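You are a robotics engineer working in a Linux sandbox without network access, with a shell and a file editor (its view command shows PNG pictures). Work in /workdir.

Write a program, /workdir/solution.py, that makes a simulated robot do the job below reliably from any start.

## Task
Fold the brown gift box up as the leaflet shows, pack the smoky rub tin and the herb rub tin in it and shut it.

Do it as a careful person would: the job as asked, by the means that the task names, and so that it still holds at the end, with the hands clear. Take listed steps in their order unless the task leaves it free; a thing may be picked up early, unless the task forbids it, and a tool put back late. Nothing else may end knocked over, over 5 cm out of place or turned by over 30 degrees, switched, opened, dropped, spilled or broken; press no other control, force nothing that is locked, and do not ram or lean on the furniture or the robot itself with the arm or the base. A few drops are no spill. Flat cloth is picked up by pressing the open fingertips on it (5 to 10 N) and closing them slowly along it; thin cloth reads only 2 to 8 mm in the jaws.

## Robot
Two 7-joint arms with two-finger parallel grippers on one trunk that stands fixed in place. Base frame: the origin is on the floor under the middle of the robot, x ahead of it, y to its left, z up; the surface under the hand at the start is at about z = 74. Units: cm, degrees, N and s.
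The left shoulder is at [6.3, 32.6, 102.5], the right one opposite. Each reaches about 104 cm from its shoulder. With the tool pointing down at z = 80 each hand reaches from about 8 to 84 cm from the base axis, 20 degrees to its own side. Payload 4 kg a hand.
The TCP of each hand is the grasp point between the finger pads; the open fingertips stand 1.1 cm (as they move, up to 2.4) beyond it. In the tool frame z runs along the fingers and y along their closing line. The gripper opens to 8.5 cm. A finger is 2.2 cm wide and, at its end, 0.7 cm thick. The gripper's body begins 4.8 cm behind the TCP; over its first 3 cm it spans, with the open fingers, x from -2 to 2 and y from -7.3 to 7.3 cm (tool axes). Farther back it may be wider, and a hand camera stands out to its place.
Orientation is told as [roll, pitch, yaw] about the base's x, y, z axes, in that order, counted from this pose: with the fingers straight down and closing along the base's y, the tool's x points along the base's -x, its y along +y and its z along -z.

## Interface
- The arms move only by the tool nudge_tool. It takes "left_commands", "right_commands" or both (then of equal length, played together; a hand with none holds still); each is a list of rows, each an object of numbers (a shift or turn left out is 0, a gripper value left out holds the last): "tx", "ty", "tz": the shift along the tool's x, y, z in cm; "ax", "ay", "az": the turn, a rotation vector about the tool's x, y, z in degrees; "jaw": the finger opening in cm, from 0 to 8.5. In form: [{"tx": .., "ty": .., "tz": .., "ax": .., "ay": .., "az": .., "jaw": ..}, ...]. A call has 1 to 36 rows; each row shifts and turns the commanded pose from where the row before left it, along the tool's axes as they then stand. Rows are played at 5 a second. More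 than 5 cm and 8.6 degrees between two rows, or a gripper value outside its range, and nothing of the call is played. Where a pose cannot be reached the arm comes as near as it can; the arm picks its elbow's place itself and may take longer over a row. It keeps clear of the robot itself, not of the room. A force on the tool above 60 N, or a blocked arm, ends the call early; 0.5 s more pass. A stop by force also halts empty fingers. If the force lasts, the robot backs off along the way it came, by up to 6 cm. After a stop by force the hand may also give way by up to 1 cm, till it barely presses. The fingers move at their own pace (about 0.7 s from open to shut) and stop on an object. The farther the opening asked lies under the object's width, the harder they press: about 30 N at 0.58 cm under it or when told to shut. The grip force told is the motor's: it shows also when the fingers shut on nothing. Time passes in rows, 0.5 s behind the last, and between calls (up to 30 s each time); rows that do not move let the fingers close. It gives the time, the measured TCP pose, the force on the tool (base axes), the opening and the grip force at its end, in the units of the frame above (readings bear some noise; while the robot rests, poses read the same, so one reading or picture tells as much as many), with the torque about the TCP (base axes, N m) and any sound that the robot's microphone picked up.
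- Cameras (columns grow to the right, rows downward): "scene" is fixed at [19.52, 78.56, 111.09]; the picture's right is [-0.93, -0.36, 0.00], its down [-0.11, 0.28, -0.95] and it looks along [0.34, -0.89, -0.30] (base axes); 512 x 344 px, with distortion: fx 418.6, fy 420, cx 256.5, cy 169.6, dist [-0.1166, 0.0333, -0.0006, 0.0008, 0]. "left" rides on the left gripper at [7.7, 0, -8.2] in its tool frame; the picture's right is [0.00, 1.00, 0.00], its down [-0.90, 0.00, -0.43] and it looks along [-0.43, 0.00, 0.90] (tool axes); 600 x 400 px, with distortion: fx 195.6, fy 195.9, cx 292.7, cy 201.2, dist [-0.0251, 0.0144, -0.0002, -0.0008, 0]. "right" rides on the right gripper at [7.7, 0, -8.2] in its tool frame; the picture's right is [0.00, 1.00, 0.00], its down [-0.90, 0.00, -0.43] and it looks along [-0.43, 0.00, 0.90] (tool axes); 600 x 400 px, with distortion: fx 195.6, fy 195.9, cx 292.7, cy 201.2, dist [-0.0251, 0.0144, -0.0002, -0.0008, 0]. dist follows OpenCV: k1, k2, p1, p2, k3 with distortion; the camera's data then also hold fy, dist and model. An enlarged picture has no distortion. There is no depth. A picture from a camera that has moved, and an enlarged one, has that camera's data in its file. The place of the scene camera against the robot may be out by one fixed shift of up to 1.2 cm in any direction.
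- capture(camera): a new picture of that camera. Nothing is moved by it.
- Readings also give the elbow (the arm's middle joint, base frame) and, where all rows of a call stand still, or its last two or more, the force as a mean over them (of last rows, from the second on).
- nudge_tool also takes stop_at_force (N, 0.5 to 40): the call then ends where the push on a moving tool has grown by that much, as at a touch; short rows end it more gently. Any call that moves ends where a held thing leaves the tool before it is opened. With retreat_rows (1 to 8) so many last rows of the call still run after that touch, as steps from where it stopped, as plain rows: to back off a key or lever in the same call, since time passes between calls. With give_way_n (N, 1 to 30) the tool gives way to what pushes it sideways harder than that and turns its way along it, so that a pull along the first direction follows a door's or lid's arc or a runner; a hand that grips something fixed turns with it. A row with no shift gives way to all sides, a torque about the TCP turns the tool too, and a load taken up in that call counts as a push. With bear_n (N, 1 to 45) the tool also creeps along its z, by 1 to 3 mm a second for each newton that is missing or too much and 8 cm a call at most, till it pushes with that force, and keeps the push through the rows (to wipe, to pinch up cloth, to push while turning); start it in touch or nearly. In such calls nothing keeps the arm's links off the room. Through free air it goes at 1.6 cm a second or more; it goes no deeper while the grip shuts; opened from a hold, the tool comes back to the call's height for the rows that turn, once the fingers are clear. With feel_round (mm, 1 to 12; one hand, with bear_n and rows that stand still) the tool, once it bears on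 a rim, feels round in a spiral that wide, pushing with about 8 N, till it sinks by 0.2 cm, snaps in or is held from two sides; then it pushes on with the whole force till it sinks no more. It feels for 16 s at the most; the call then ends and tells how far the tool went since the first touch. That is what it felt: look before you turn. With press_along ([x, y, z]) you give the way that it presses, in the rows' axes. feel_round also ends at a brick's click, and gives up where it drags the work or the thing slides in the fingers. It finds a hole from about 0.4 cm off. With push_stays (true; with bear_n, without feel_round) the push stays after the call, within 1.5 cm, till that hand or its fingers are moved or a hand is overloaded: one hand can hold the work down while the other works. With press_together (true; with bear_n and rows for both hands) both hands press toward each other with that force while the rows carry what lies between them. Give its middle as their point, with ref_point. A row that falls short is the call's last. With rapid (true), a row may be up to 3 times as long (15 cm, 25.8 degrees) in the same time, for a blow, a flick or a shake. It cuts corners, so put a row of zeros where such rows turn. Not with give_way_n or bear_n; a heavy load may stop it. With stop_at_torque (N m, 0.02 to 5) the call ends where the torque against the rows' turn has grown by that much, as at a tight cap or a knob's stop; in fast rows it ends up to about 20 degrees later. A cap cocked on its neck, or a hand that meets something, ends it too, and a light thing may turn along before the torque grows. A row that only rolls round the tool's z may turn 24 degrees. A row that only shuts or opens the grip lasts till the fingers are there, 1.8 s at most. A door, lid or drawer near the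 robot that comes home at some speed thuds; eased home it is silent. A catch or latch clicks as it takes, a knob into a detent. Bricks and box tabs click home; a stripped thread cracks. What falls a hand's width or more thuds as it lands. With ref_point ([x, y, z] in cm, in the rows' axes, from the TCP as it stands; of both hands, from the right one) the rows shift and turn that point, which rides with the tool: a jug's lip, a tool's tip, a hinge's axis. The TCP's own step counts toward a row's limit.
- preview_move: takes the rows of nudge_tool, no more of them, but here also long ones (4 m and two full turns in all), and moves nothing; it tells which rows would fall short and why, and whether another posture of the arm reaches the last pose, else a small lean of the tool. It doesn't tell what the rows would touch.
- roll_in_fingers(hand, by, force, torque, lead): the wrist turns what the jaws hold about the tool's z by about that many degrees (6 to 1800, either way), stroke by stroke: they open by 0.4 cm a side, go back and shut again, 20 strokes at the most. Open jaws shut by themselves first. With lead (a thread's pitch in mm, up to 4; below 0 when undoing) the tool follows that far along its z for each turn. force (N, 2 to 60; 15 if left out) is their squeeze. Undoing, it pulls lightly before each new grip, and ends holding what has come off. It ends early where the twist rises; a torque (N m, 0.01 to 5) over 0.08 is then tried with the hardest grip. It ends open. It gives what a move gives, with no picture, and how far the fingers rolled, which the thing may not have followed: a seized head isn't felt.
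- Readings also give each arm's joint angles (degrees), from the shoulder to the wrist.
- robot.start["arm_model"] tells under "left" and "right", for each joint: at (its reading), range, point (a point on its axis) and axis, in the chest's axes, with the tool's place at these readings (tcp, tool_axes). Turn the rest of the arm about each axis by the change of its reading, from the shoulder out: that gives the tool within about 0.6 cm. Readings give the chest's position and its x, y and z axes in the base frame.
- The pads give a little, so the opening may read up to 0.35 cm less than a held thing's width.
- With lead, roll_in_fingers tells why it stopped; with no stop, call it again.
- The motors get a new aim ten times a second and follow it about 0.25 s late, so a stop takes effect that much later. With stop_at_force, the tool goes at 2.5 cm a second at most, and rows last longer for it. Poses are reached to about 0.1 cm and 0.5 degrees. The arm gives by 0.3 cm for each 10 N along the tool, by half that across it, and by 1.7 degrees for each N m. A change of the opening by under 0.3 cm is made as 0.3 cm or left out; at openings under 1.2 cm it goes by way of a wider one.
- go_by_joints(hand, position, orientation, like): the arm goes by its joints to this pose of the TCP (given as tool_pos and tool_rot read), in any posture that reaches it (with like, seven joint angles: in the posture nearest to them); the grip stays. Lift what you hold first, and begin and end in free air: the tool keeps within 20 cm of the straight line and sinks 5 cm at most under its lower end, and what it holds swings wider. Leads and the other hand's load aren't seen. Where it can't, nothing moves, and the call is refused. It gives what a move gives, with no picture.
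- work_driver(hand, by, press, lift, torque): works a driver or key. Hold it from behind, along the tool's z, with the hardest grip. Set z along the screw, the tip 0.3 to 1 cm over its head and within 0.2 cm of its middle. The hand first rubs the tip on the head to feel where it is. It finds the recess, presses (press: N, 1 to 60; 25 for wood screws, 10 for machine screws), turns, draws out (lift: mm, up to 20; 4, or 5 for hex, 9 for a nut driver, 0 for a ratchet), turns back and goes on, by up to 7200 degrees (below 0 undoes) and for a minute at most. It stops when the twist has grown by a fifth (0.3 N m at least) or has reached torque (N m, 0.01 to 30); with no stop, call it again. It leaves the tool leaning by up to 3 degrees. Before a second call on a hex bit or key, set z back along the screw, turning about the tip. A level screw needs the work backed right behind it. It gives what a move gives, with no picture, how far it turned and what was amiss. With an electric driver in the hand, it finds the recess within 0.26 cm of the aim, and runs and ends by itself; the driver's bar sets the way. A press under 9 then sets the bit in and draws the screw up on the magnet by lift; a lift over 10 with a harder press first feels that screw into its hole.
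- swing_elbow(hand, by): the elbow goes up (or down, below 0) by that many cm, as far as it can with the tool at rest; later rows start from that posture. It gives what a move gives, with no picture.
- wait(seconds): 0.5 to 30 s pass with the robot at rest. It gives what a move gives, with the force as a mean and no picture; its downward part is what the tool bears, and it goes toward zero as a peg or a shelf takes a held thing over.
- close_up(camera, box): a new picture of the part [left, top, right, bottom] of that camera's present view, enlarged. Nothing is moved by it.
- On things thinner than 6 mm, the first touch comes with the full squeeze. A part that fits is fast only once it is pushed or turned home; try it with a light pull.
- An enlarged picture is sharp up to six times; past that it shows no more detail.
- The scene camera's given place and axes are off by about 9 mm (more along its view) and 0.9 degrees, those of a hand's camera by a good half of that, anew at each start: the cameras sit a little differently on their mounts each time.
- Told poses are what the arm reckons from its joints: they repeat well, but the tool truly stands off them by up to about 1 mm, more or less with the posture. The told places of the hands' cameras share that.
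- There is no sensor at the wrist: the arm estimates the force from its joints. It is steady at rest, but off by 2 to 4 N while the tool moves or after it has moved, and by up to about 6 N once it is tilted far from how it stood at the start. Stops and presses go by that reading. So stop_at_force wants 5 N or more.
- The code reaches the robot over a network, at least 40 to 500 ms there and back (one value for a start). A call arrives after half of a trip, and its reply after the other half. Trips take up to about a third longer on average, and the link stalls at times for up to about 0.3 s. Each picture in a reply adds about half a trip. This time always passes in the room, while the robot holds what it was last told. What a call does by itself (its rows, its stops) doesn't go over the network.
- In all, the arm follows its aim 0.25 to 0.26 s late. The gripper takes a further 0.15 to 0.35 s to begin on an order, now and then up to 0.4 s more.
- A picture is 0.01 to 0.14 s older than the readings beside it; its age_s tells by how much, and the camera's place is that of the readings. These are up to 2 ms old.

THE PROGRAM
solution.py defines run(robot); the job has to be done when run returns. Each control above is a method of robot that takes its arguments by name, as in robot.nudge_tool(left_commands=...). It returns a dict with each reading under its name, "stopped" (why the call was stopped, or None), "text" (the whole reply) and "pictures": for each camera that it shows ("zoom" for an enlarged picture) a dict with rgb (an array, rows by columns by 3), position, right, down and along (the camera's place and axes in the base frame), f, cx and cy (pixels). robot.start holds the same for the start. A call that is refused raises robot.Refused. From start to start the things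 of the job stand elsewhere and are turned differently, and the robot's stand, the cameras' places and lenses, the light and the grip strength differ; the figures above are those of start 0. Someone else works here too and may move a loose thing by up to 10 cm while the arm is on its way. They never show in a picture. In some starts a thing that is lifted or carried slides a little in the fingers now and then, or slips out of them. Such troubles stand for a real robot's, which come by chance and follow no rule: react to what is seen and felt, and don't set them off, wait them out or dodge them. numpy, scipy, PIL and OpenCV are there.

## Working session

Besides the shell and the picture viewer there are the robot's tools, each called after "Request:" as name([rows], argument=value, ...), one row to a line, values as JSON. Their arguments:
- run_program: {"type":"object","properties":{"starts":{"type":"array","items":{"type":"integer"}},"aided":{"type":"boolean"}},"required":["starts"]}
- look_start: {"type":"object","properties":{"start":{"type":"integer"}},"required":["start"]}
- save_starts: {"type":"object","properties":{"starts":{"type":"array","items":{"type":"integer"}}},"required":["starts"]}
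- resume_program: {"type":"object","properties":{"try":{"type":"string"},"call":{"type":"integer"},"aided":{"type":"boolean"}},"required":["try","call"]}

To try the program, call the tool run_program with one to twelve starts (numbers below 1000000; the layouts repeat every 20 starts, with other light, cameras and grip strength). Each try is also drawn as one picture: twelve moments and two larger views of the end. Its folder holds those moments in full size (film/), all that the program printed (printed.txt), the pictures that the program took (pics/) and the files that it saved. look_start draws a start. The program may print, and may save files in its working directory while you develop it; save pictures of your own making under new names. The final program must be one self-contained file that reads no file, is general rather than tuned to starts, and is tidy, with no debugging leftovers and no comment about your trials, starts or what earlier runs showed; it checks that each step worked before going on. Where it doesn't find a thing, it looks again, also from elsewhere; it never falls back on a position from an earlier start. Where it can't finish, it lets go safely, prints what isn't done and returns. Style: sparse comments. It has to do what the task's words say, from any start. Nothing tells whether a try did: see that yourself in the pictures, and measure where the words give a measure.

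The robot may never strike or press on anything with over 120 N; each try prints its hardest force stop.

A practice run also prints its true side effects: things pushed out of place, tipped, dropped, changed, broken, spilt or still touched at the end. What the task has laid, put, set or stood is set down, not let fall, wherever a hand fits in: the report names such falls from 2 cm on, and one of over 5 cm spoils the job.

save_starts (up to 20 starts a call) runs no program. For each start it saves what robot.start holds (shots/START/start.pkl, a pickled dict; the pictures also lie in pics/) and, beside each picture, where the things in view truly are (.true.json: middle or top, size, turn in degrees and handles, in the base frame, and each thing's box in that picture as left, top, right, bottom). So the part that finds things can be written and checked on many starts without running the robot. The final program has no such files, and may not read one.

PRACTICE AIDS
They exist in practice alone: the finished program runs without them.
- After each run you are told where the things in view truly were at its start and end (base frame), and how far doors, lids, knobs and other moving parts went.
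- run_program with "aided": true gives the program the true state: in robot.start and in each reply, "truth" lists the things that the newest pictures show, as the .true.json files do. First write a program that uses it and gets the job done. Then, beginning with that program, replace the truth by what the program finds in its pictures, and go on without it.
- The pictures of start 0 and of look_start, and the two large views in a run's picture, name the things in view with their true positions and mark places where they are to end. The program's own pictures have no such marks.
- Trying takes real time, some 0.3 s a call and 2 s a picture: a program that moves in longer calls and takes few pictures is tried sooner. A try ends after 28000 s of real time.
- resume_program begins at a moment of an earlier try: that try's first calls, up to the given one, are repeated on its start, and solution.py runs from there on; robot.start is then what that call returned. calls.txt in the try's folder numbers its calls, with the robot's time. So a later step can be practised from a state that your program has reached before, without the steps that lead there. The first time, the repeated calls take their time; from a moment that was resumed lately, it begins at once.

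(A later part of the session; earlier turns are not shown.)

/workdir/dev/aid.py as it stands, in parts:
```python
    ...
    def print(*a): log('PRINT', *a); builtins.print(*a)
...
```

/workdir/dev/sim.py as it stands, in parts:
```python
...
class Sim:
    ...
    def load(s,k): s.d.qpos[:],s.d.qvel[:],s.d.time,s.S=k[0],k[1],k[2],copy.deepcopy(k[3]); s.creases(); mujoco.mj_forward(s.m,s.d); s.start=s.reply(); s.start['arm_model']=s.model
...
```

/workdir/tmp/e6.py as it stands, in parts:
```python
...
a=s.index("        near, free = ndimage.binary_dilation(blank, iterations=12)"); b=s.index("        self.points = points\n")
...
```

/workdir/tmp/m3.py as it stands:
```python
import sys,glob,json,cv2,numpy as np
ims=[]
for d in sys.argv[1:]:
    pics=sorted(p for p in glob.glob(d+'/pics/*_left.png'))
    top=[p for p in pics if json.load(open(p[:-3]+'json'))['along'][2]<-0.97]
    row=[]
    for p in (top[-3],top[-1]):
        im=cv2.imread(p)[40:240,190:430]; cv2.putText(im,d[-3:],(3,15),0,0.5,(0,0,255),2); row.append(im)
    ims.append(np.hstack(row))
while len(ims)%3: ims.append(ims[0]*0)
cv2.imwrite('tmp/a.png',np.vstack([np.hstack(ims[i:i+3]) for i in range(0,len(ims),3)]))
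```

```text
truly, at the end (base frame, cm): brown gift box right wall top middle [51.4, -26.2, 79.7], turned to 83.3 degrees (shut 90.0, open 0.0); brown gift box right lid wing middle [50.9, -25.6, 77.4], turned to 89.6 degrees (shut 90.0, open 0.0); brown gift box right outer wall middle [51.6, -26.4, 76.9], turned to 89.5 degrees (shut 90.0, open 0.0); brown gift box right inner wall middle [51.1, -25.9, 77.1], turned to 95.9 degrees (shut 90.0, open 0.0); brown gift box lid middle [45.7, -20.5, 79.4], turned to 91.3 degrees (shut 90.0, open 0.0); brown gift box front wall middle [42.0, -24.2, 76.9], turned to 89.1 degrees (shut 90.0, open 0.0); brown gift box tuck flap middle [42.2, -24.0, 76.8], turned to 88.2 degrees (shut 90.0, open 0.0); brown gift box left wall top middle [40.0, -14.9, 79.7], turned to 84.2 degrees (shut 90.0, open 0.0); brown gift box left lid wing middle [40.6, -15.4, 77.4], turned to 90.2 degrees (shut 90.0, open 0.0); brown gift box left outer wall middle [39.8, -14.7, 76.9], turned to 89.5 degrees (shut 90.0, open 0.0); brown gift box left inner wall middle [40.3, -15.2, 77.1], turned to 95.1 degrees (shut 90.0, open 0.0); brown gift box back wall middle [49.3, -16.9, 76.9], turned to 91.3 degrees (shut 90.0, open 0.0)
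truly, parts that move: brown gift box left inner wall turns from 90 (shut) to 0 (open) degrees: -0 at the start, -0 to 110 on the way, 95.1 at the end; brown gift box left wall top turns from 90 (shut) to 0 (open) degrees: -0 at the start, -0 to 99 on the way, 84.2 at the end; brown gift box left outer wall turns from 90 (shut) to 0 (open) degrees: -0 at the start, -0 to 90.4 on the way, 89.5 at the end; brown gift box right inner wall turns from 90 (shut) to 0 (open) degrees: -0 at the start, -0 to 111.2 on the way, 95.9 at the end; brown gift box left back ear turns from 90 (shut) to 0 (open) degrees: 0 at the start, -78.8 to 160.5 on the way, 89.5 at the end; brown gift box right wall top turns from 90 (shut) to 0 (open) degrees: -0 at the start, -0 to 97.9 on the way, 83.3 at the end; brown gift box right outer wall turns from 90 (shut) to 0 (open) degrees: -0 at the start, -0 to 90.7 on the way, 89.5 at the end; brown gift box left front ear turns from 90 (shut) to 0 (open) degrees: -0 at the start, -0.1 to 153.7 on the way, 89.4 at the end

start 258: the program ran to its end; ended at 911 s after 399 calls; force stops 0; side effects: none; picture: runs/058_start258/film.png
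truly, at the start (base frame, cm): brown gift box middle [51.1, -3.8, 74.1], turned -89.0 degrees; smoky rub tin middle [37.5, 8.0, 75.2], turned 98.0 degrees; brown gift box inside top [51.5, -3.8, 74.3], turned -89.0 degrees; herb rub tin middle [50.5, -41.3, 75.2], turned -24.0 degrees; brown gift box right inner wall middle [51.4, -21.0, 74.1], turned to -0.0 degrees (shut 90.0, open 0.0); brown gift box left inner wall middle [50.8, 13.4, 74.1], turned to -0.0 degrees (shut 90.0, open 0.0); brown gift box left wall top middle [50.9, 10.4, 74.1], turned to -0.0 degrees (shut 90.0, open 0.0); brown gift box right wall top middle [51.3, -18.0, 74.1], turned to -0.0 degrees (shut 90.0, open 0.0); brown gift box left outer wall middle [50.9, 7.3, 74.1], turned to -0.0 degrees (shut 90.0, open 0.0); brown gift box right outer wall middle [51.3, -14.9, 74.1], turned to -0.0 degrees (shut 90.0, open 0.0); brown gift box left back ear middle [58.7, 6.6, 74.1], turned to 0.0 degrees (shut 90.0, open 0.0); brown gift box left front ear middle [43.2, 6.3, 74.1], turned to -0.0 degrees (shut 90.0, open 0.0); brown gift box right back ear middle [59.0, -13.9, 74.1], turned to 0.0 degrees (shut 90.0, open 0.0); brown gift box right front ear middle [43.5, -14.2, 74.1], turned to -0.0 degrees (shut 90.0, open 0.0); brown gift box left lid wing middle [66.6, 5.6, 74.1], turned to 0.0 degrees (shut 90.0, open 0.0); brown gift box right lid wing middle [67.0, -12.7, 74.1], turned to 0.0 degrees (shut 90.0, open 0.0)
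truly, at the end (base frame, cm): brown gift box middle [45.6, -20.8, 74.1], turned -42.0 degrees; brown gift box right wall top middle [51.6, -26.2, 79.7], turned to 83.2 degrees (shut 90.0, open 0.0); brown gift box right lid wing middle [51.1, -25.6, 77.4], turned to 88.9 degrees (shut 90.0, open 0.0); brown gift box right outer wall middle [51.8, -26.4, 76.9], turned to 89.5 degrees (shut 90.0, open 0.0); brown gift box right inner wall middle [51.3, -25.9, 77.1], turned to 96.0 degrees (shut 90.0, open 0.0); brown gift box lid middle [45.6, -20.8, 79.4], turned to 91.3 degrees (shut 90.0, open 0.0); brown gift box front wall middle [42.2, -24.7, 76.9], turned to 89.1 degrees (shut 90.0, open 0.0); brown gift box tuck flap middle [42.4, -24.5, 76.8], turned to 88.2 degrees (shut 90.0, open 0.0); brown gift box left wall top middle [39.7, -15.5, 79.7], turned to 80.9 degrees (shut 90.0, open 0.0); brown gift box back wall middle [49.0, -17.0, 76.9], turned to 91.4 degrees (shut 90.0, open 0.0); brown gift box left lid wing middle [40.3, -15.9, 77.4], turned to 88.9 degrees (shut 90.0, open 0.0); brown gift box left inner wall middle [39.9, -15.7, 77.1], turned to 98.3 degrees (shut 90.0, open 0.0); brown gift box left outer wall middle [39.4, -15.2, 76.9], turned to 89.6 degrees (shut 90.0, open 0.0)
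truly, parts that move: brown gift box right inner wall turns from 90 (shut) to 0 (open) degrees: -0 at the start, -0 to 110.8 on the way, 96 at the end; brown gift box left inner wall turns from 90 (shut) to 0 (open) degrees: -0 at the start, -0 to 110.5 on the way, 98.3 at the end; brown gift box left wall top turns from 90 (shut) to 0 (open) degrees: -0 at the start, -0 to 99 on the way, 80.9 at the end; brown gift box right wall top turns from 90 (shut) to 0 (open) degrees: -0 at the start, -0 to 91 on the way, 83.2 at the end; brown gift box left outer wall turns from 90 (shut) to 0 (open) degrees: -0 at the start, -0 to 90.4 on the way, 89.6 at the end; brown gift box right outer wall turns from 90 (shut) to 0 (open) degrees: -0 at the start, -0 to 90.5 on the way, 89.5 at the end; brown gift box left back ear turns from 90 (shut) to 0 (open) degrees: 0 at the start, -78.8 to 146.6 on the way, 89.5 at the end; brown gift box left front ear turns from 90 (shut) to 0 (open) degrees: -0 at the start, -0.1 to 156.7 on the way, 89.4 at the end

start 259: the program ran to its end; ended at 899 s after 386 calls; force stops 0; side effects: none; picture: runs/058_start259/film.png
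truly, at the start (base frame, cm): brown gift box middle [40.8, -17.5, 74.1], turned -56.0 degrees; smoky rub tin middle [29.0, 22.1, 75.2], turned -92.0 degrees; brown gift box inside top [41.1, -17.3, 74.3], turned -56.0 degrees; herb rub tin middle [28.7, -41.3, 75.2], turned 79.0 degrees; brown gift box right inner wall middle [50.4, -31.8, 74.1], turned to -0.0 degrees (shut 90.0, open 0.0); brown gift box right wall top middle [48.7, -29.3, 74.1], turned to -0.0 degrees (shut 90.0, open 0.0); brown gift box left back ear middle [41.6, -4.7, 74.1], turned to 0.0 degrees (shut 90.0, open 0.0); brown gift box left inner wall middle [31.3, -3.2, 74.1], turned to -0.0 degrees (shut 90.0, open 0.0); brown gift box left wall top middle [32.9, -5.7, 74.1], turned to -0.0 degrees (shut 90.0, open 0.0); brown gift box right front ear middle [40.0, -30.3, 74.1], turned to -0.0 degrees (shut 90.0, open 0.0); brown gift box right outer wall middle [47.0, -26.7, 74.1], turned to -0.0 degrees (shut 90.0, open 0.0); brown gift box left outer wall middle [34.6, -8.3, 74.1], turned to -0.0 degrees (shut 90.0, open 0.0); brown gift box left lid wing middle [48.7, -1.1, 74.1], turned to 0.0 degrees (shut 90.0, open 0.0); brown gift box right back ear middle [52.9, -21.7, 74.1], turned to 0.0 degrees (shut 90.0, open 0.0); brown gift box left front ear middle [28.7, -13.3, 74.1], turned to -0.0 degrees (shut 90.0, open 0.0); brown gift box back wall middle [47.4, -13.1, 74.1], turned to -0.0 degrees (shut 90.0, open 0.0)
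truly, at the end (base frame, cm): brown gift box middle [45.6, -20.8, 74.1], turned -43.0 degrees; brown gift box right wall top middle [51.4, -26.3, 79.7], turned to 82.0 degrees (shut 90.0, open 0.0); brown gift box right lid wing middle [50.9, -25.7, 77.4], turned to 88.9 degrees (shut 90.0, open 0.0); brown gift box right inner wall middle [51.1, -26.1, 77.1], turned to 97.2 degrees (shut 90.0, open 0.0); brown gift box right outer wall middle [51.7, -26.5, 76.9], turned to 89.5 degrees (shut 90.0, open 0.0); brown gift box lid middle [45.6, -20.8, 79.4], turned to 91.4 degrees (shut 90.0, open 0.0); brown gift box front wall middle [42.0, -24.6, 76.9], turned to 89.2 degrees (shut 90.0, open 0.0); brown gift box left wall top middle [39.7, -15.3, 79.7], turned to 82.4 degrees (shut 90.0, open 0.0); brown gift box tuck flap middle [42.2, -24.4, 76.8], turned to 88.1 degrees (shut 90.0, open 0.0); brown gift box left lid wing middle [40.4, -15.8, 77.4], turned to 88.9 degrees (shut 90.0, open 0.0); brown gift box back wall middle [49.1, -17.1, 76.9], turned to 91.2 degrees (shut 90.0, open 0.0); brown gift box left inner wall middle [40.0, -15.6, 77.1], turned to 96.8 degrees (shut 90.0, open 0.0); brown gift box left outer wall middle [39.5, -15.1, 76.9], turned to 89.5 degrees (shut 90.0, open 0.0); gift box leaflet middle [81.0, -6.3, 87.3], turned -98.0 degrees
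truly, parts that move: brown gift box right inner wall turns from 90 (shut) to 0 (open) degrees: -0 at the start, -0 to 110.1 on the way, 97.2 at the end; brown gift box right wall top turns from 90 (shut) to 0 (open) degrees: -0 at the start, -0 to 97.5 on the way, 82 at the end; brown gift box left back ear turns from 90 (shut) to 0 (open) degrees: 0 at the start, -78.8 to 154 on the way, 89.5 at the end; brown gift box left inner wall turns from 90 (shut) to 0 (open) degrees: -0 at the start, -0 to 109.5 on the way, 96.8 at the end; brown gift box left wall top turns from 90 (shut) to 0 (open) degrees: -0 at the start, -0 to 99.2 on the way, 82.4 at the end; brown gift box right front ear turns from 90 (shut) to 0 (open) degrees: -0 at the start, -0.1 to 157.2 on the way, 89.4 at the end; brown gift box right outer wall turns from 90 (shut) to 0 (open) degrees: -0 at the start, -0 to 90.1 on the way, 89.5 at the end; brown gift box left outer wall turns from 90 (shut) to 0 (open) degrees: -0 at the start, -0 to 90.5 on the way, 89.5 at the end

start 260: the program ran to its end; ended at 934 s after 387 calls; force stops 0; side effects: none; picture: runs/058_start260/film.png
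truly, at the start (base frame, cm): brown gift box middle [44.9, 11.1, 74.1], turned -150.0 degrees; smoky rub tin middle [43.3, 28.3, 75.2], turned 111.0 degrees; brown gift box inside top [45.1, 10.7, 74.3], turned -150.0 degrees; herb rub tin middle [43.3, -27.5, 75.2], turned -75.0 degrees; brown gift box left front ear middle [49.9, 22.9, 74.1], turned to -0.0 degrees (shut 90.0, open 0.0); brown gift box right lid wing middle [44.8, -7.1, 74.1], turned to 0.0 degrees (shut 90.0, open 0.0); brown gift box left outer wall middle [54.5, 16.6, 74.1], turned to -0.0 degrees (shut 90.0, open 0.0); brown gift box front wall middle [41.0, 17.9, 74.1], turned to 0.0 degrees (shut 90.0, open 0.0); brown gift box left wall top middle [57.2, 18.2, 74.1], turned to -0.0 degrees (shut 90.0, open 0.0); brown gift box right back ear middle [39.9, -0.8, 74.1], turned to 0.0 degrees (shut 90.0, open 0.0); brown gift box tuck flap middle [56.4, -8.9, 74.1], turned to -0.0 degrees (shut 90.0, open 0.0); brown gift box lid middle [52.7, -2.5, 74.1], turned to -0.0 degrees (shut 90.0, open 0.0); brown gift box left inner wall middle [59.8, 19.7, 74.1], turned to -0.0 degrees (shut 90.0, open 0.0); brown gift box back wall middle [48.9, 4.2, 74.1], turned to -0.0 degrees (shut 90.0, open 0.0); brown gift box left back ear middle [57.6, 9.5, 74.1], turned to 0.0 degrees (shut 90.0, open 0.0); brown gift box right outer wall middle [35.3, 5.5, 74.1], turned to -0.0 degrees (shut 90.0, open 0.0)
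truly, at the end (base frame, cm): brown gift box right wall top middle [51.7, -26.3, 79.7], turned to 82.0 degrees (shut 90.0, open 0.0); brown gift box right lid wing middle [51.1, -25.7, 77.4], turned to 89.1 degrees (shut 90.0, open 0.0); brown gift box right inner wall middle [51.4, -26.0, 77.1], turned to 97.2 degrees (shut 90.0, open 0.0); brown gift box right outer wall middle [51.9, -26.5, 76.9], turned to 89.5 degrees (shut 90.0, open 0.0); brown gift box lid middle [45.8, -20.8, 79.4], turned to 91.3 degrees (shut 90.0, open 0.0); brown gift box front wall middle [42.3, -24.6, 76.9], turned to 89.1 degrees (shut 90.0, open 0.0); brown gift box tuck flap middle [42.5, -24.4, 76.8], turned to 88.2 degrees (shut 90.0, open 0.0); brown gift box left wall top middle [39.9, -15.3, 79.7], turned to 82.1 degrees (shut 90.0, open 0.0); brown gift box left lid wing middle [40.5, -15.8, 77.4], turned to 88.9 degrees (shut 90.0, open 0.0); brown gift box back wall middle [49.3, -17.1, 76.9], turned to 91.3 degrees (shut 90.0, open 0.0); brown gift box left inner wall middle [40.2, -15.6, 77.1], turned to 97.1 degrees (shut 90.0, open 0.0); brown gift box left outer wall middle [39.7, -15.1, 76.9], turned to 89.5 degrees (shut 90.0, open 0.0); gift box leaflet middle [87.5, 0.6, 87.3], turned -93.0 degrees
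truly, parts that move: brown gift box left front ear turns from 90 (shut) to 0 (open) degrees: -0 at the start, -0.1 to 161 on the way, 89.4 at the end; brown gift box right lid wing turns from 90 (shut) to 0 (open) degrees: 0 at the start, 0 to 172 on the way, 89.1 at the end; brown gift box left outer wall turns from 90 (shut) to 0 (open) degrees: -0 at the start, -0 to 90.5 on the way, 89.5 at the end; brown gift box front wall turns from 90 (shut) to 0 (open) degrees: 0 at the start, 0 to 123.5 on the way, 89.1 at the end; brown gift box left wall top turns from 90 (shut) to 0 (open) degrees: -0 at the start, -0 to 99 on the way, 82.1 at the end; brown gift box right back ear turns from 90 (shut) to 0 (open) degrees: 0 at the start, -78.8 to 158.9 on the way, 89.5 at the end; brown gift box tuck flap turns from 90 (shut) to 0 (open) degrees: -0 at the start, -5.9 to 112.7 on the way, 88.2 at the end; brown gift box lid turns from 90 (shut) to 0 (open) degrees: -0 at the start, -66.4 to 91.3 on the way, 91.3 at the end
Trying again: the smoky rub tin is not in the fingers

start 261: the program ran to its end; ended at 916 s after 380 calls; force stops 0; side effects: none; picture: runs/058_start261/film.png
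truly, at the start (base frame, cm): brown gift box middle [50.9, 0.1, 74.1], turned -139.0 degrees; smoky rub tin middle [49.8, 33.4, 75.2], turned -150.0 degrees; brown gift box inside top [51.1, -0.2, 74.3], turned -139.0 degrees; herb rub tin middle [55.4, -31.5, 75.2], turned -103.0 degrees; brown gift box left front ear middle [53.4, 12.7, 74.1], turned to -0.0 degrees (shut 90.0, open 0.0); brown gift box right lid wing middle [54.4, -17.8, 74.1], turned to 0.0 degrees (shut 90.0, open 0.0); brown gift box left inner wall middle [63.8, 11.4, 74.1], turned to -0.0 degrees (shut 90.0, open 0.0); brown gift box right back ear middle [48.3, -12.5, 74.1], turned to 0.0 degrees (shut 90.0, open 0.0); brown gift box left wall top middle [61.5, 9.5, 74.1], turned to -0.0 degrees (shut 90.0, open 0.0); brown gift box left outer wall middle [59.2, 7.4, 74.1], turned to -0.0 degrees (shut 90.0, open 0.0); brown gift box lid middle [61.2, -11.7, 74.1], turned to -0.0 degrees (shut 90.0, open 0.0); brown gift box right wall top middle [40.2, -9.3, 74.1], turned to -0.0 degrees (shut 90.0, open 0.0); brown gift box right outer wall middle [42.6, -7.2, 74.1], turned to -0.0 degrees (shut 90.0, open 0.0); brown gift box right inner wall middle [38.0, -11.3, 74.1], turned to -0.0 degrees (shut 90.0, open 0.0); brown gift box back wall middle [56.1, -5.9, 74.1], turned to -0.0 degrees (shut 90.0, open 0.0); brown gift box tuck flap middle [66.1, -17.2, 74.1], turned to -0.0 degrees (shut 90.0, open 0.0)
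truly, at the end (base frame, cm): brown gift box right wall top middle [51.1, -26.4, 79.7], turned to 83.2 degrees (shut 90.0, open 0.0); brown gift box right lid wing middle [50.6, -25.8, 77.4], turned to 88.9 degrees (shut 90.0, open 0.0); brown gift box right outer wall middle [51.3, -26.6, 76.9], turned to 89.5 degrees (shut 90.0, open 0.0); brown gift box right inner wall middle [50.8, -26.2, 77.1], turned to 96.0 degrees (shut 90.0, open 0.0); brown gift box lid middle [45.3, -20.8, 79.4], turned to 91.3 degrees (shut 90.0, open 0.0); brown gift box front wall middle [41.7, -24.6, 76.9], turned to 89.1 degrees (shut 90.0, open 0.0); brown gift box left wall top middle [39.5, -15.3, 79.7], turned to 84.2 degrees (shut 90.0, open 0.0); brown gift box tuck flap middle [41.9, -24.4, 76.8], turned to 88.2 degrees (shut 90.0, open 0.0); brown gift box left lid wing middle [40.1, -15.8, 77.4], turned to 88.9 degrees (shut 90.0, open 0.0); brown gift box back wall middle [48.8, -17.2, 76.9], turned to 91.4 degrees (shut 90.0, open 0.0); brown gift box left outer wall middle [39.3, -15.0, 76.9], turned to 89.5 degrees (shut 90.0, open 0.0); brown gift box left inner wall middle [39.8, -15.5, 77.1], turned to 95.0 degrees (shut 90.0, open 0.0); gift box leaflet middle [88.8, -4.0, 87.3], turned -91.0 degrees
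truly, parts that move: brown gift box left front ear turns from 90 (shut) to 0 (open) degrees: -0 at the start, -0.5 to 162.6 on the way, 89.4 at the end; brown gift box right lid wing turns from 90 (shut) to 0 (open) degrees: 0 at the start, 0 to 172 on the way, 88.9 at the end; brown gift box left inner wall turns from 90 (shut) to 0 (open) degrees: -0 at the start, -0 to 109.7 on the way, 95 at the end; brown gift box right back ear turns from 90 (shut) to 0 (open) degrees: 0 at the start, -78.8 to 159.2 on the way, 89.5 at the end; brown gift box left wall top turns from 90 (shut) to 0 (open) degrees: -0 at the start, -0 to 99.1 on the way, 84.2 at the end; brown gift box left outer wall turns from 90 (shut) to 0 (open) degrees: -0 at the start, -0 to 90.4 on the way, 89.5 at the end; brown gift box lid turns from 90 (shut) to 0 (open) degrees: -0 at the start, -66.1 to 91.3 on the way, 91.3 at the end; brown gift box right wall top turns from 90 (shut) to 0 (open) degrees: -0 at the start, -0 to 90.4 on the way, 83.2 at the end

start 262: the program ran to its end; ended at 907 s after 393 calls; force stops 0; side effects: none; picture: runs/058_start262/film.png
truly, at the start (base frame, cm): brown gift box middle [44.8, -7.0, 74.1], turned -148.0 degrees; smoky rub tin middle [38.1, 10.9, 75.2], turned 70.0 degrees; brown gift box inside top [45.0, -7.3, 74.3], turned -148.0 degrees; herb rub tin middle [54.9, -48.1, 75.2], turned 149.0 degrees; brown gift box right lid wing middle [45.4, -25.1, 74.1], turned to 0.0 degrees (shut 90.0, open 0.0); brown gift box left front ear middle [49.3, 5.1, 74.1], turned to -0.0 degrees (shut 90.0, open 0.0); brown gift box right back ear middle [40.3, -19.0, 74.1], turned to 0.0 degrees (shut 90.0, open 0.0); brown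 gift box front wall middle [40.6, -0.3, 74.1], turned to 0.0 degrees (shut 90.0, open 0.0); brown gift box tuck flap middle [57.1, -26.4, 74.1], turned to -0.0 degrees (shut 90.0, open 0.0); brown gift box lid middle [53.2, -20.2, 74.1], turned to -0.0 degrees (shut 90.0, open 0.0); brown gift box left outer wall middle [54.2, -1.0, 74.1], turned to -0.0 degrees (shut 90.0, open 0.0); brown gift box left wall top middle [56.8, 0.6, 74.1], turned to -0.0 degrees (shut 90.0, open 0.0); brown gift box left inner wall middle [59.3, 2.2, 74.1], turned to -0.0 degrees (shut 90.0, open 0.0); brown gift box back wall middle [49.0, -13.7, 74.1], turned to -0.0 degrees (shut 90.0, open 0.0); brown gift box right wall top middle [32.8, -14.6, 74.1], turned to -0.0 degrees (shut 90.0, open 0.0); brown gift box right inner wall middle [30.3, -16.2, 74.1], turned to -0.0 degrees (shut 90.0, open 0.0)
truly, at the end (base frame, cm): brown gift box right wall top middle [51.4, -26.2, 79.7], turned to 85.9 degrees (shut 90.0, open 0.0); brown gift box right lid wing middle [50.9, -25.6, 77.4], turned to 88.9 degrees (shut 90.0, open 0.0); brown gift box right outer wall middle [51.7, -26.4, 76.9], turned to 89.5 degrees (shut 90.0, open 0.0); brown gift box right inner wall middle [51.2, -26.0, 77.0], turned to 93.3 degrees (shut 90.0, open 0.0); brown gift box lid middle [45.5, -20.8, 79.4], turned to 91.3 degrees (shut 90.0, open 0.0); brown gift box front wall middle [42.0, -24.6, 76.9], turned to 89.1 degrees (shut 90.0, open 0.0); brown gift box tuck flap middle [42.2, -24.4, 76.8], turned to 88.2 degrees (shut 90.0, open 0.0); brown gift box left wall top middle [39.6, -15.4, 79.7], turned to 82.7 degrees (shut 90.0, open 0.0); brown gift box back wall middle [49.0, -17.0, 76.9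], turned to 91.3 degrees (shut 90.0, open 0.0); brown gift box left lid wing middle [40.2, -15.9, 77.4], turned to 88.9 degrees (shut 90.0, open 0.0); brown gift box left inner wall middle [39.9, -15.7, 77.1], turned to 96.5 degrees (shut 90.0, open 0.0); brown gift box left outer wall middle [39.4, -15.2, 76.9], turned to 89.5 degrees (shut 90.0, open 0.0)
truly, parts that move: brown gift box right lid wing turns from 90 (shut) to 0 (open) degrees: 0 at the start, 0 to 172 on the way, 88.9 at the end; brown gift box left front ear turns from 90 (shut) to 0 (open) degrees: -0 at the start, -0.1 to 158.6 on the way, 89.4 at the end; brown gift box right back ear turns from 90 (shut) to 0 (open) degrees: 0 at the start, -78.8 to 158.6 on the way, 89.5 at the end; brown gift box front wall turns from 90 (shut) to 0 (open) degrees: 0 at the start, 0 to 123.5 on the way, 89.1 at the end; brown gift box tuck flap turns from 90 (shut) to 0 (open) degrees: -0 at the start, -5.8 to 113.6 on the way, 88.2 at the end; brown gift box lid turns from 90 (shut) to 0 (open) degrees: -0 at the start, -66 to 91.3 on the way, 91.3 at the end; brown gift box left outer wall turns from 90 (shut) to 0 (open) degrees: -0 at the start, -0 to 90.5 on the way, 89.5 at the end; brown gift box left wall top turns from 90 (shut) to 0 (open) degrees: -0 at the start, -0 to 99 on the way, 82.7 at the end
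Trying again: the herb rub tin is not in the fingers

start 264: the program ran to its end; ended at 879 s after 358 calls; force stops 0; side effects: none; picture: runs/058_start264/film.png
truly, at the start (base frame, cm): brown gift box middle [45.7, -3.9, 74.1], turned -39.0 degrees; smoky rub tin middle [49.5, 32.0, 75.2], turned -106.0 degrees; brown gift box inside top [46.0, -3.6, 74.3], turned -39.0 degrees; herb rub tin middle [33.4, -27.2, 75.2], turned 70.0 degrees; brown gift box right front ear middle [48.7, -16.4, 74.1], turned to -0.0 degrees (shut 90.0, open 0.0); brown gift box right wall top middle [56.7, -12.9, 74.1], turned to -0.0 degrees (shut 90.0, open 0.0); brown gift box right inner wall middle [59.0, -14.8, 74.1], turned to -0.0 degrees (shut 90.0, open 0.0); brown gift box right outer wall middle [54.3, -11.0, 74.1], turned to -0.0 degrees (shut 90.0, open 0.0); brown gift box left lid wing middle [48.6, 14.0, 74.1], turned to 0.0 degrees (shut 90.0, open 0.0); brown gift box left back ear middle [42.8, 8.6, 74.1], turned to 0.0 degrees (shut 90.0, open 0.0); brown gift box front wall middle [40.7, -10.0, 74.1], turned to 0.0 degrees (shut 90.0, open 0.0); brown gift box left inner wall middle [32.5, 7.0, 74.1], turned to -0.0 degrees (shut 90.0, open 0.0); brown gift box left wall top middle [34.8, 5.1, 74.1], turned to -0.0 degrees (shut 90.0, open 0.0); brown gift box left outer wall middle [37.2, 3.1, 74.1], turned to -0.0 degrees (shut 90.0, open 0.0); brown gift box lid middle [55.7, 8.2, 74.1], turned to -0.0 degrees (shut 90.0, open 0.0); brown gift box right back ear middle [58.5, -4.4, 74.1], turned to 0.0 degrees (shut 90.0, open 0.0)
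truly, at the end (base frame, cm): brown gift box right wall top middle [51.2, -26.1, 79.7], turned to 82.9 degrees (shut 90.0, open 0.0); brown gift box right lid wing middle [50.7, -25.5, 77.4], turned to 88.9 degrees (shut 90.0, open 0.0); brown gift box right outer wall middle [51.5, -26.4, 76.9], turned to 89.5 degrees (shut 90.0, open 0.0); brown gift box right inner wall middle [50.9, -25.9, 77.1], turned to 96.3 degrees (shut 90.0, open 0.0); brown gift box lid middle [45.3, -20.7, 79.4], turned to 91.4 degrees (shut 90.0, open 0.0); brown gift box front wall middle [41.8, -24.5, 76.9], turned to 89.2 degrees (shut 90.0, open 0.0); brown gift box tuck flap middle [42.0, -24.3, 76.8], turned to 88.1 degrees (shut 90.0, open 0.0); brown gift box left wall top middle [39.4, -15.3, 79.7], turned to 81.6 degrees (shut 90.0, open 0.0); brown gift box back wall middle [48.8, -17.0, 76.9], turned to 91.3 degrees (shut 90.0, open 0.0); brown gift box left lid wing middle [40.0, -15.8, 77.4], turned to 88.9 degrees (shut 90.0, open 0.0); brown gift box left inner wall middle [39.7, -15.5, 77.1], turned to 97.6 degrees (shut 90.0, open 0.0); brown gift box left outer wall middle [39.2, -15.1, 76.9], turned to 89.5 degrees (shut 90.0, open 0.0); gift box leaflet middle [82.1, 4.4, 87.3], turned -78.0 degrees
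truly, parts that move: brown gift box right front ear turns from 90 (shut) to 0 (open) degrees: -0 at the start, -0 to 156.4 on the way, 89.4 at the end; brown gift box right wall top turns from 90 (shut) to 0 (open) degrees: -0 at the start, -0 to 93.5 on the way, 82.9 at the end; brown gift box right inner wall turns from 90 (shut) to 0 (open) degrees: -0 at the start, -0 to 110.7 on the way, 96.3 at the end; brown gift box right outer wall turns from 90 (shut) to 0 (open) degrees: -0 at the start, -0 to 89.9 on the way, 89.5 at the end; brown gift box left lid wing turns from 90 (shut) to 0 (open) degrees: 0 at the start, 0 to 171.8 on the way, 88.9 at the end; brown gift box left back ear turns from 90 (shut) to 0 (open) degrees: 0 at the start, -78.8 to 157.2 on the way, 89.5 at the end; brown gift box front wall turns from 90 (shut) to 0 (open) degrees: 0 at the start, 0 to 123.5 on the way, 89.2 at the end; brown gift box left inner wall turns from 90 (shut) to 0 (open) degrees: -0 at the start, -0 to 109.6 on the way, 97.6 at the end
```

```bash
cd /workdir && cat src/*.py | diff - solution.py && diff solution.py tmp/v058.py && echo same; for d in runs/058_*; do echo $d $(cat $d/printed.txt); done; OMP_NUM_THREADS=1 python3 tmp/m3.py runs/058_*
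```

```text
same
runs/058_start252
runs/058_start253
runs/058_start254 Trying again: the smoky rub tin is not in the fingers
runs/058_start255
runs/058_start256
runs/058_start257
runs/058_start258
runs/058_start259
runs/058_start260 Trying again: the smoky rub tin is not in the fingers
runs/058_start261
runs/058_start262 Trying again: the herb rub tin is not in the fingers
runs/058_start264
```

View /workdir/tmp/a.png

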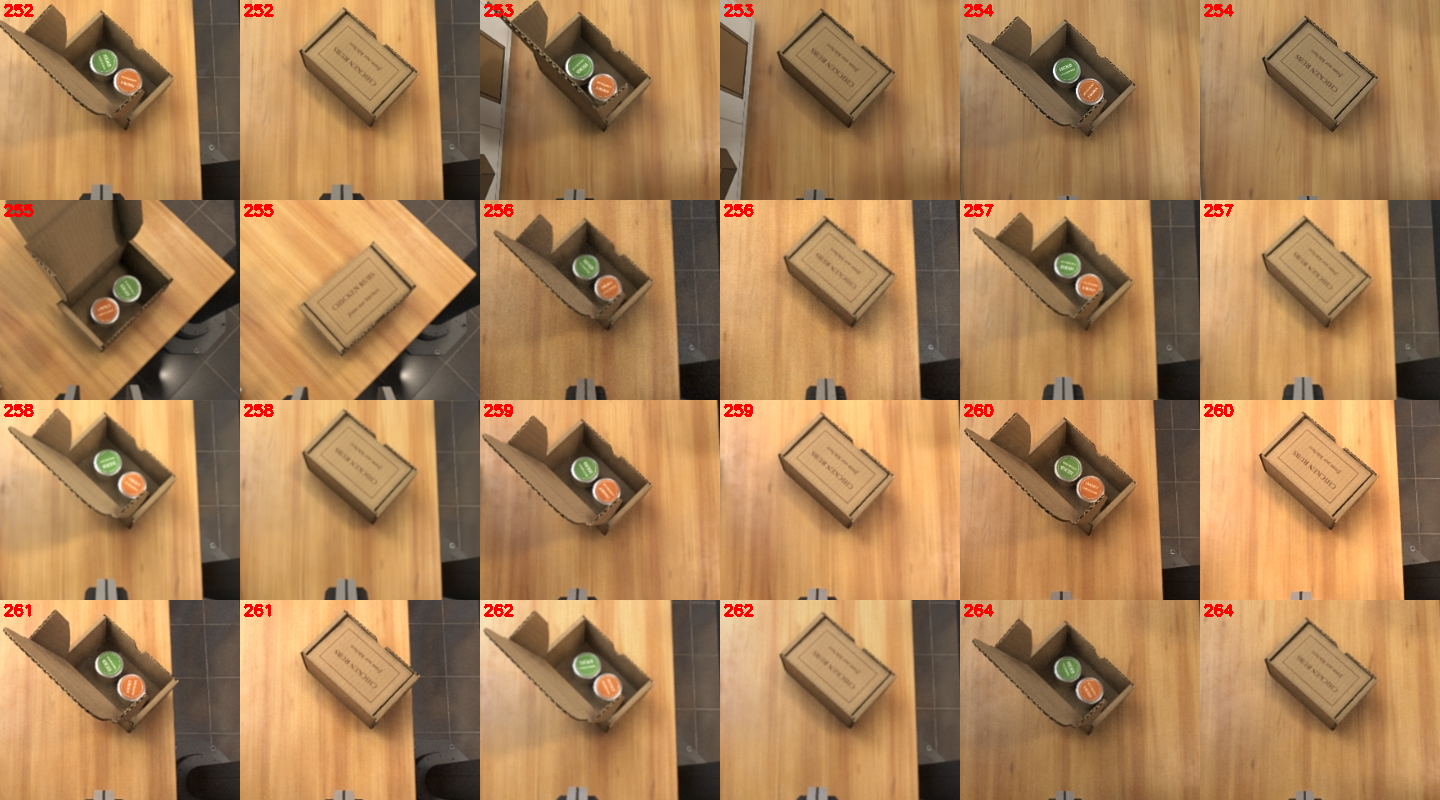

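```bash
cd /workdir && export OMP_NUM_THREADS=1 && cat > tmp/m5.py <<'E'
import sys,glob,json,cv2,numpy as np
rows=[]
for d in sys.argv[1:]:
    caps=[l.split() for l in open(d+'/calls.txt') if 'capture' in l]
    pics=sorted(p for p in glob.glob(d+'/pics/*.png') if not p.split('/')[-1].startswith('000'))
    J=[json.load(open(p[:-3]+'json')) for p in pics]
    single=[i for i,(c,j) in enumerate(zip(caps,J)) if j['position'][2]<94 and all(abs(float(c[1])-float(o[1]))>0.6 for o in caps if o is not c)]
    print(d,[(caps[i][1],pics[i].split('/')[-1][4:-4],np.round(J[i]['position'][:2]).tolist()) for i in single])
    for i in single:
        if i+4<len(pics) and abs(float(caps[i+3][1])-float(caps[i+4][1]))<0.6 and float(caps[i+3][1])-float(caps[i+2][1])<6:
            row=[]
            for k in (i,i+1,i+2,i+(6 if i+6 in single else 5)):
                im=cv2.imread(pics[k]); cv2.putText(im,f"{d[-3:]} t={caps[k][1]}",(5,25),0,0.9,(0,0,255),2); row.append(cv2.resize(im,(390,260),interpolation=cv2.INTER_AREA))
            rows.append(np.hstack(row))
cv2.imwrite('tmp/a.png',np.vstack(rows))
E
python3 tmp/m5.py runs/058_start254 runs/058_start260 runs/058_start262
echo; grep -n "^import\|^from" solution.py; grep -n "open(\|truth\|TODO\|debug\|pickle\|start [0-9]\|trial" solution.py; grep -n "print(" solution.py; grep -c "#" solution.py; grep -n "#" solution.py | cut -c1-170
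python3 - <<'E'
import ast,re
src=open('/workdir/solution.py').read(); t=ast.parse(src)
names=[n.name for n in ast.walk(t) if isinstance(n,(ast.FunctionDef,ast.ClassDef))]+[x.id for n in t.body if isinstance(n,ast.Assign) for tt in n.targets for x in ast.walk(tt) if isinstance(x,ast.Name)]
print('unused:',[n for n in names if len(re.findall(r'\b'+n+r'\b',src))<2 and not n.startswith('__')])
E
```

```text
runs/058_start254 [('57.3', 'left', [25.0, 28.0]), ('87.8', 'left', [28.0, 25.0]), ('118.7', 'right', [33.0, -6.0]), ('736.4', 'left', [54.0, 24.0]), ('771.2', 'right', [28.0, -12.0])]
runs/058_start260 [('42.6', 'left', [38.0, 23.0]), ('71.0', 'right', [38.0, -22.0]), ('644.8', 'left', [53.0, 25.0]), ('677.6', 'right', [54.0, -21.0]), ('683.4', 'right', [47.0, -20.0])]
runs/058_start262 [('56.4', 'left', [33.0, 5.0]), ('81.5', 'right', [50.0, -43.0]), ('643.9', 'left', [30.0, 9.0]), ('672.3', 'right', [44.0, -47.0])]

2:import contextlib
3:import itertools
4:import math
5:import re
6:from typing import NamedTuple
8:import cv2
9:import numpy as np
10:from scipy import ndimage, optimize, spatial
11:from scipy.spatial.transform import Rotation
1409:                print(f'Trying again: {trouble}')
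1717:        print(f'Not done, from {part} on: {trouble}')
8
23:FAST, EASY, SLOW, CREEP = 4.0, 1.5, 0.7, 0.35  # cm a row
258:            # A stop sets both hands' aims to where they stand; falling short sets only that hand's.
314:# The blank, in its own frame.
748:    # The finger comes right down only at the card, for the table may end just before it.
754:    # The wall now stands a little open, so that its edge comes to lie well up the pad.
828:        # Lid and wall are drawn straight to get their crease past its dead point.
1136:BEHIND_EARS = grid((-24, 11), (25, 18), 1, 0).reshape(-1, 3)  # where the hands pass low
1604:        # A back wall that leans in jams its ear on the side flap. Till an ear props it up, the holding hand leans on it.
unused: []
```

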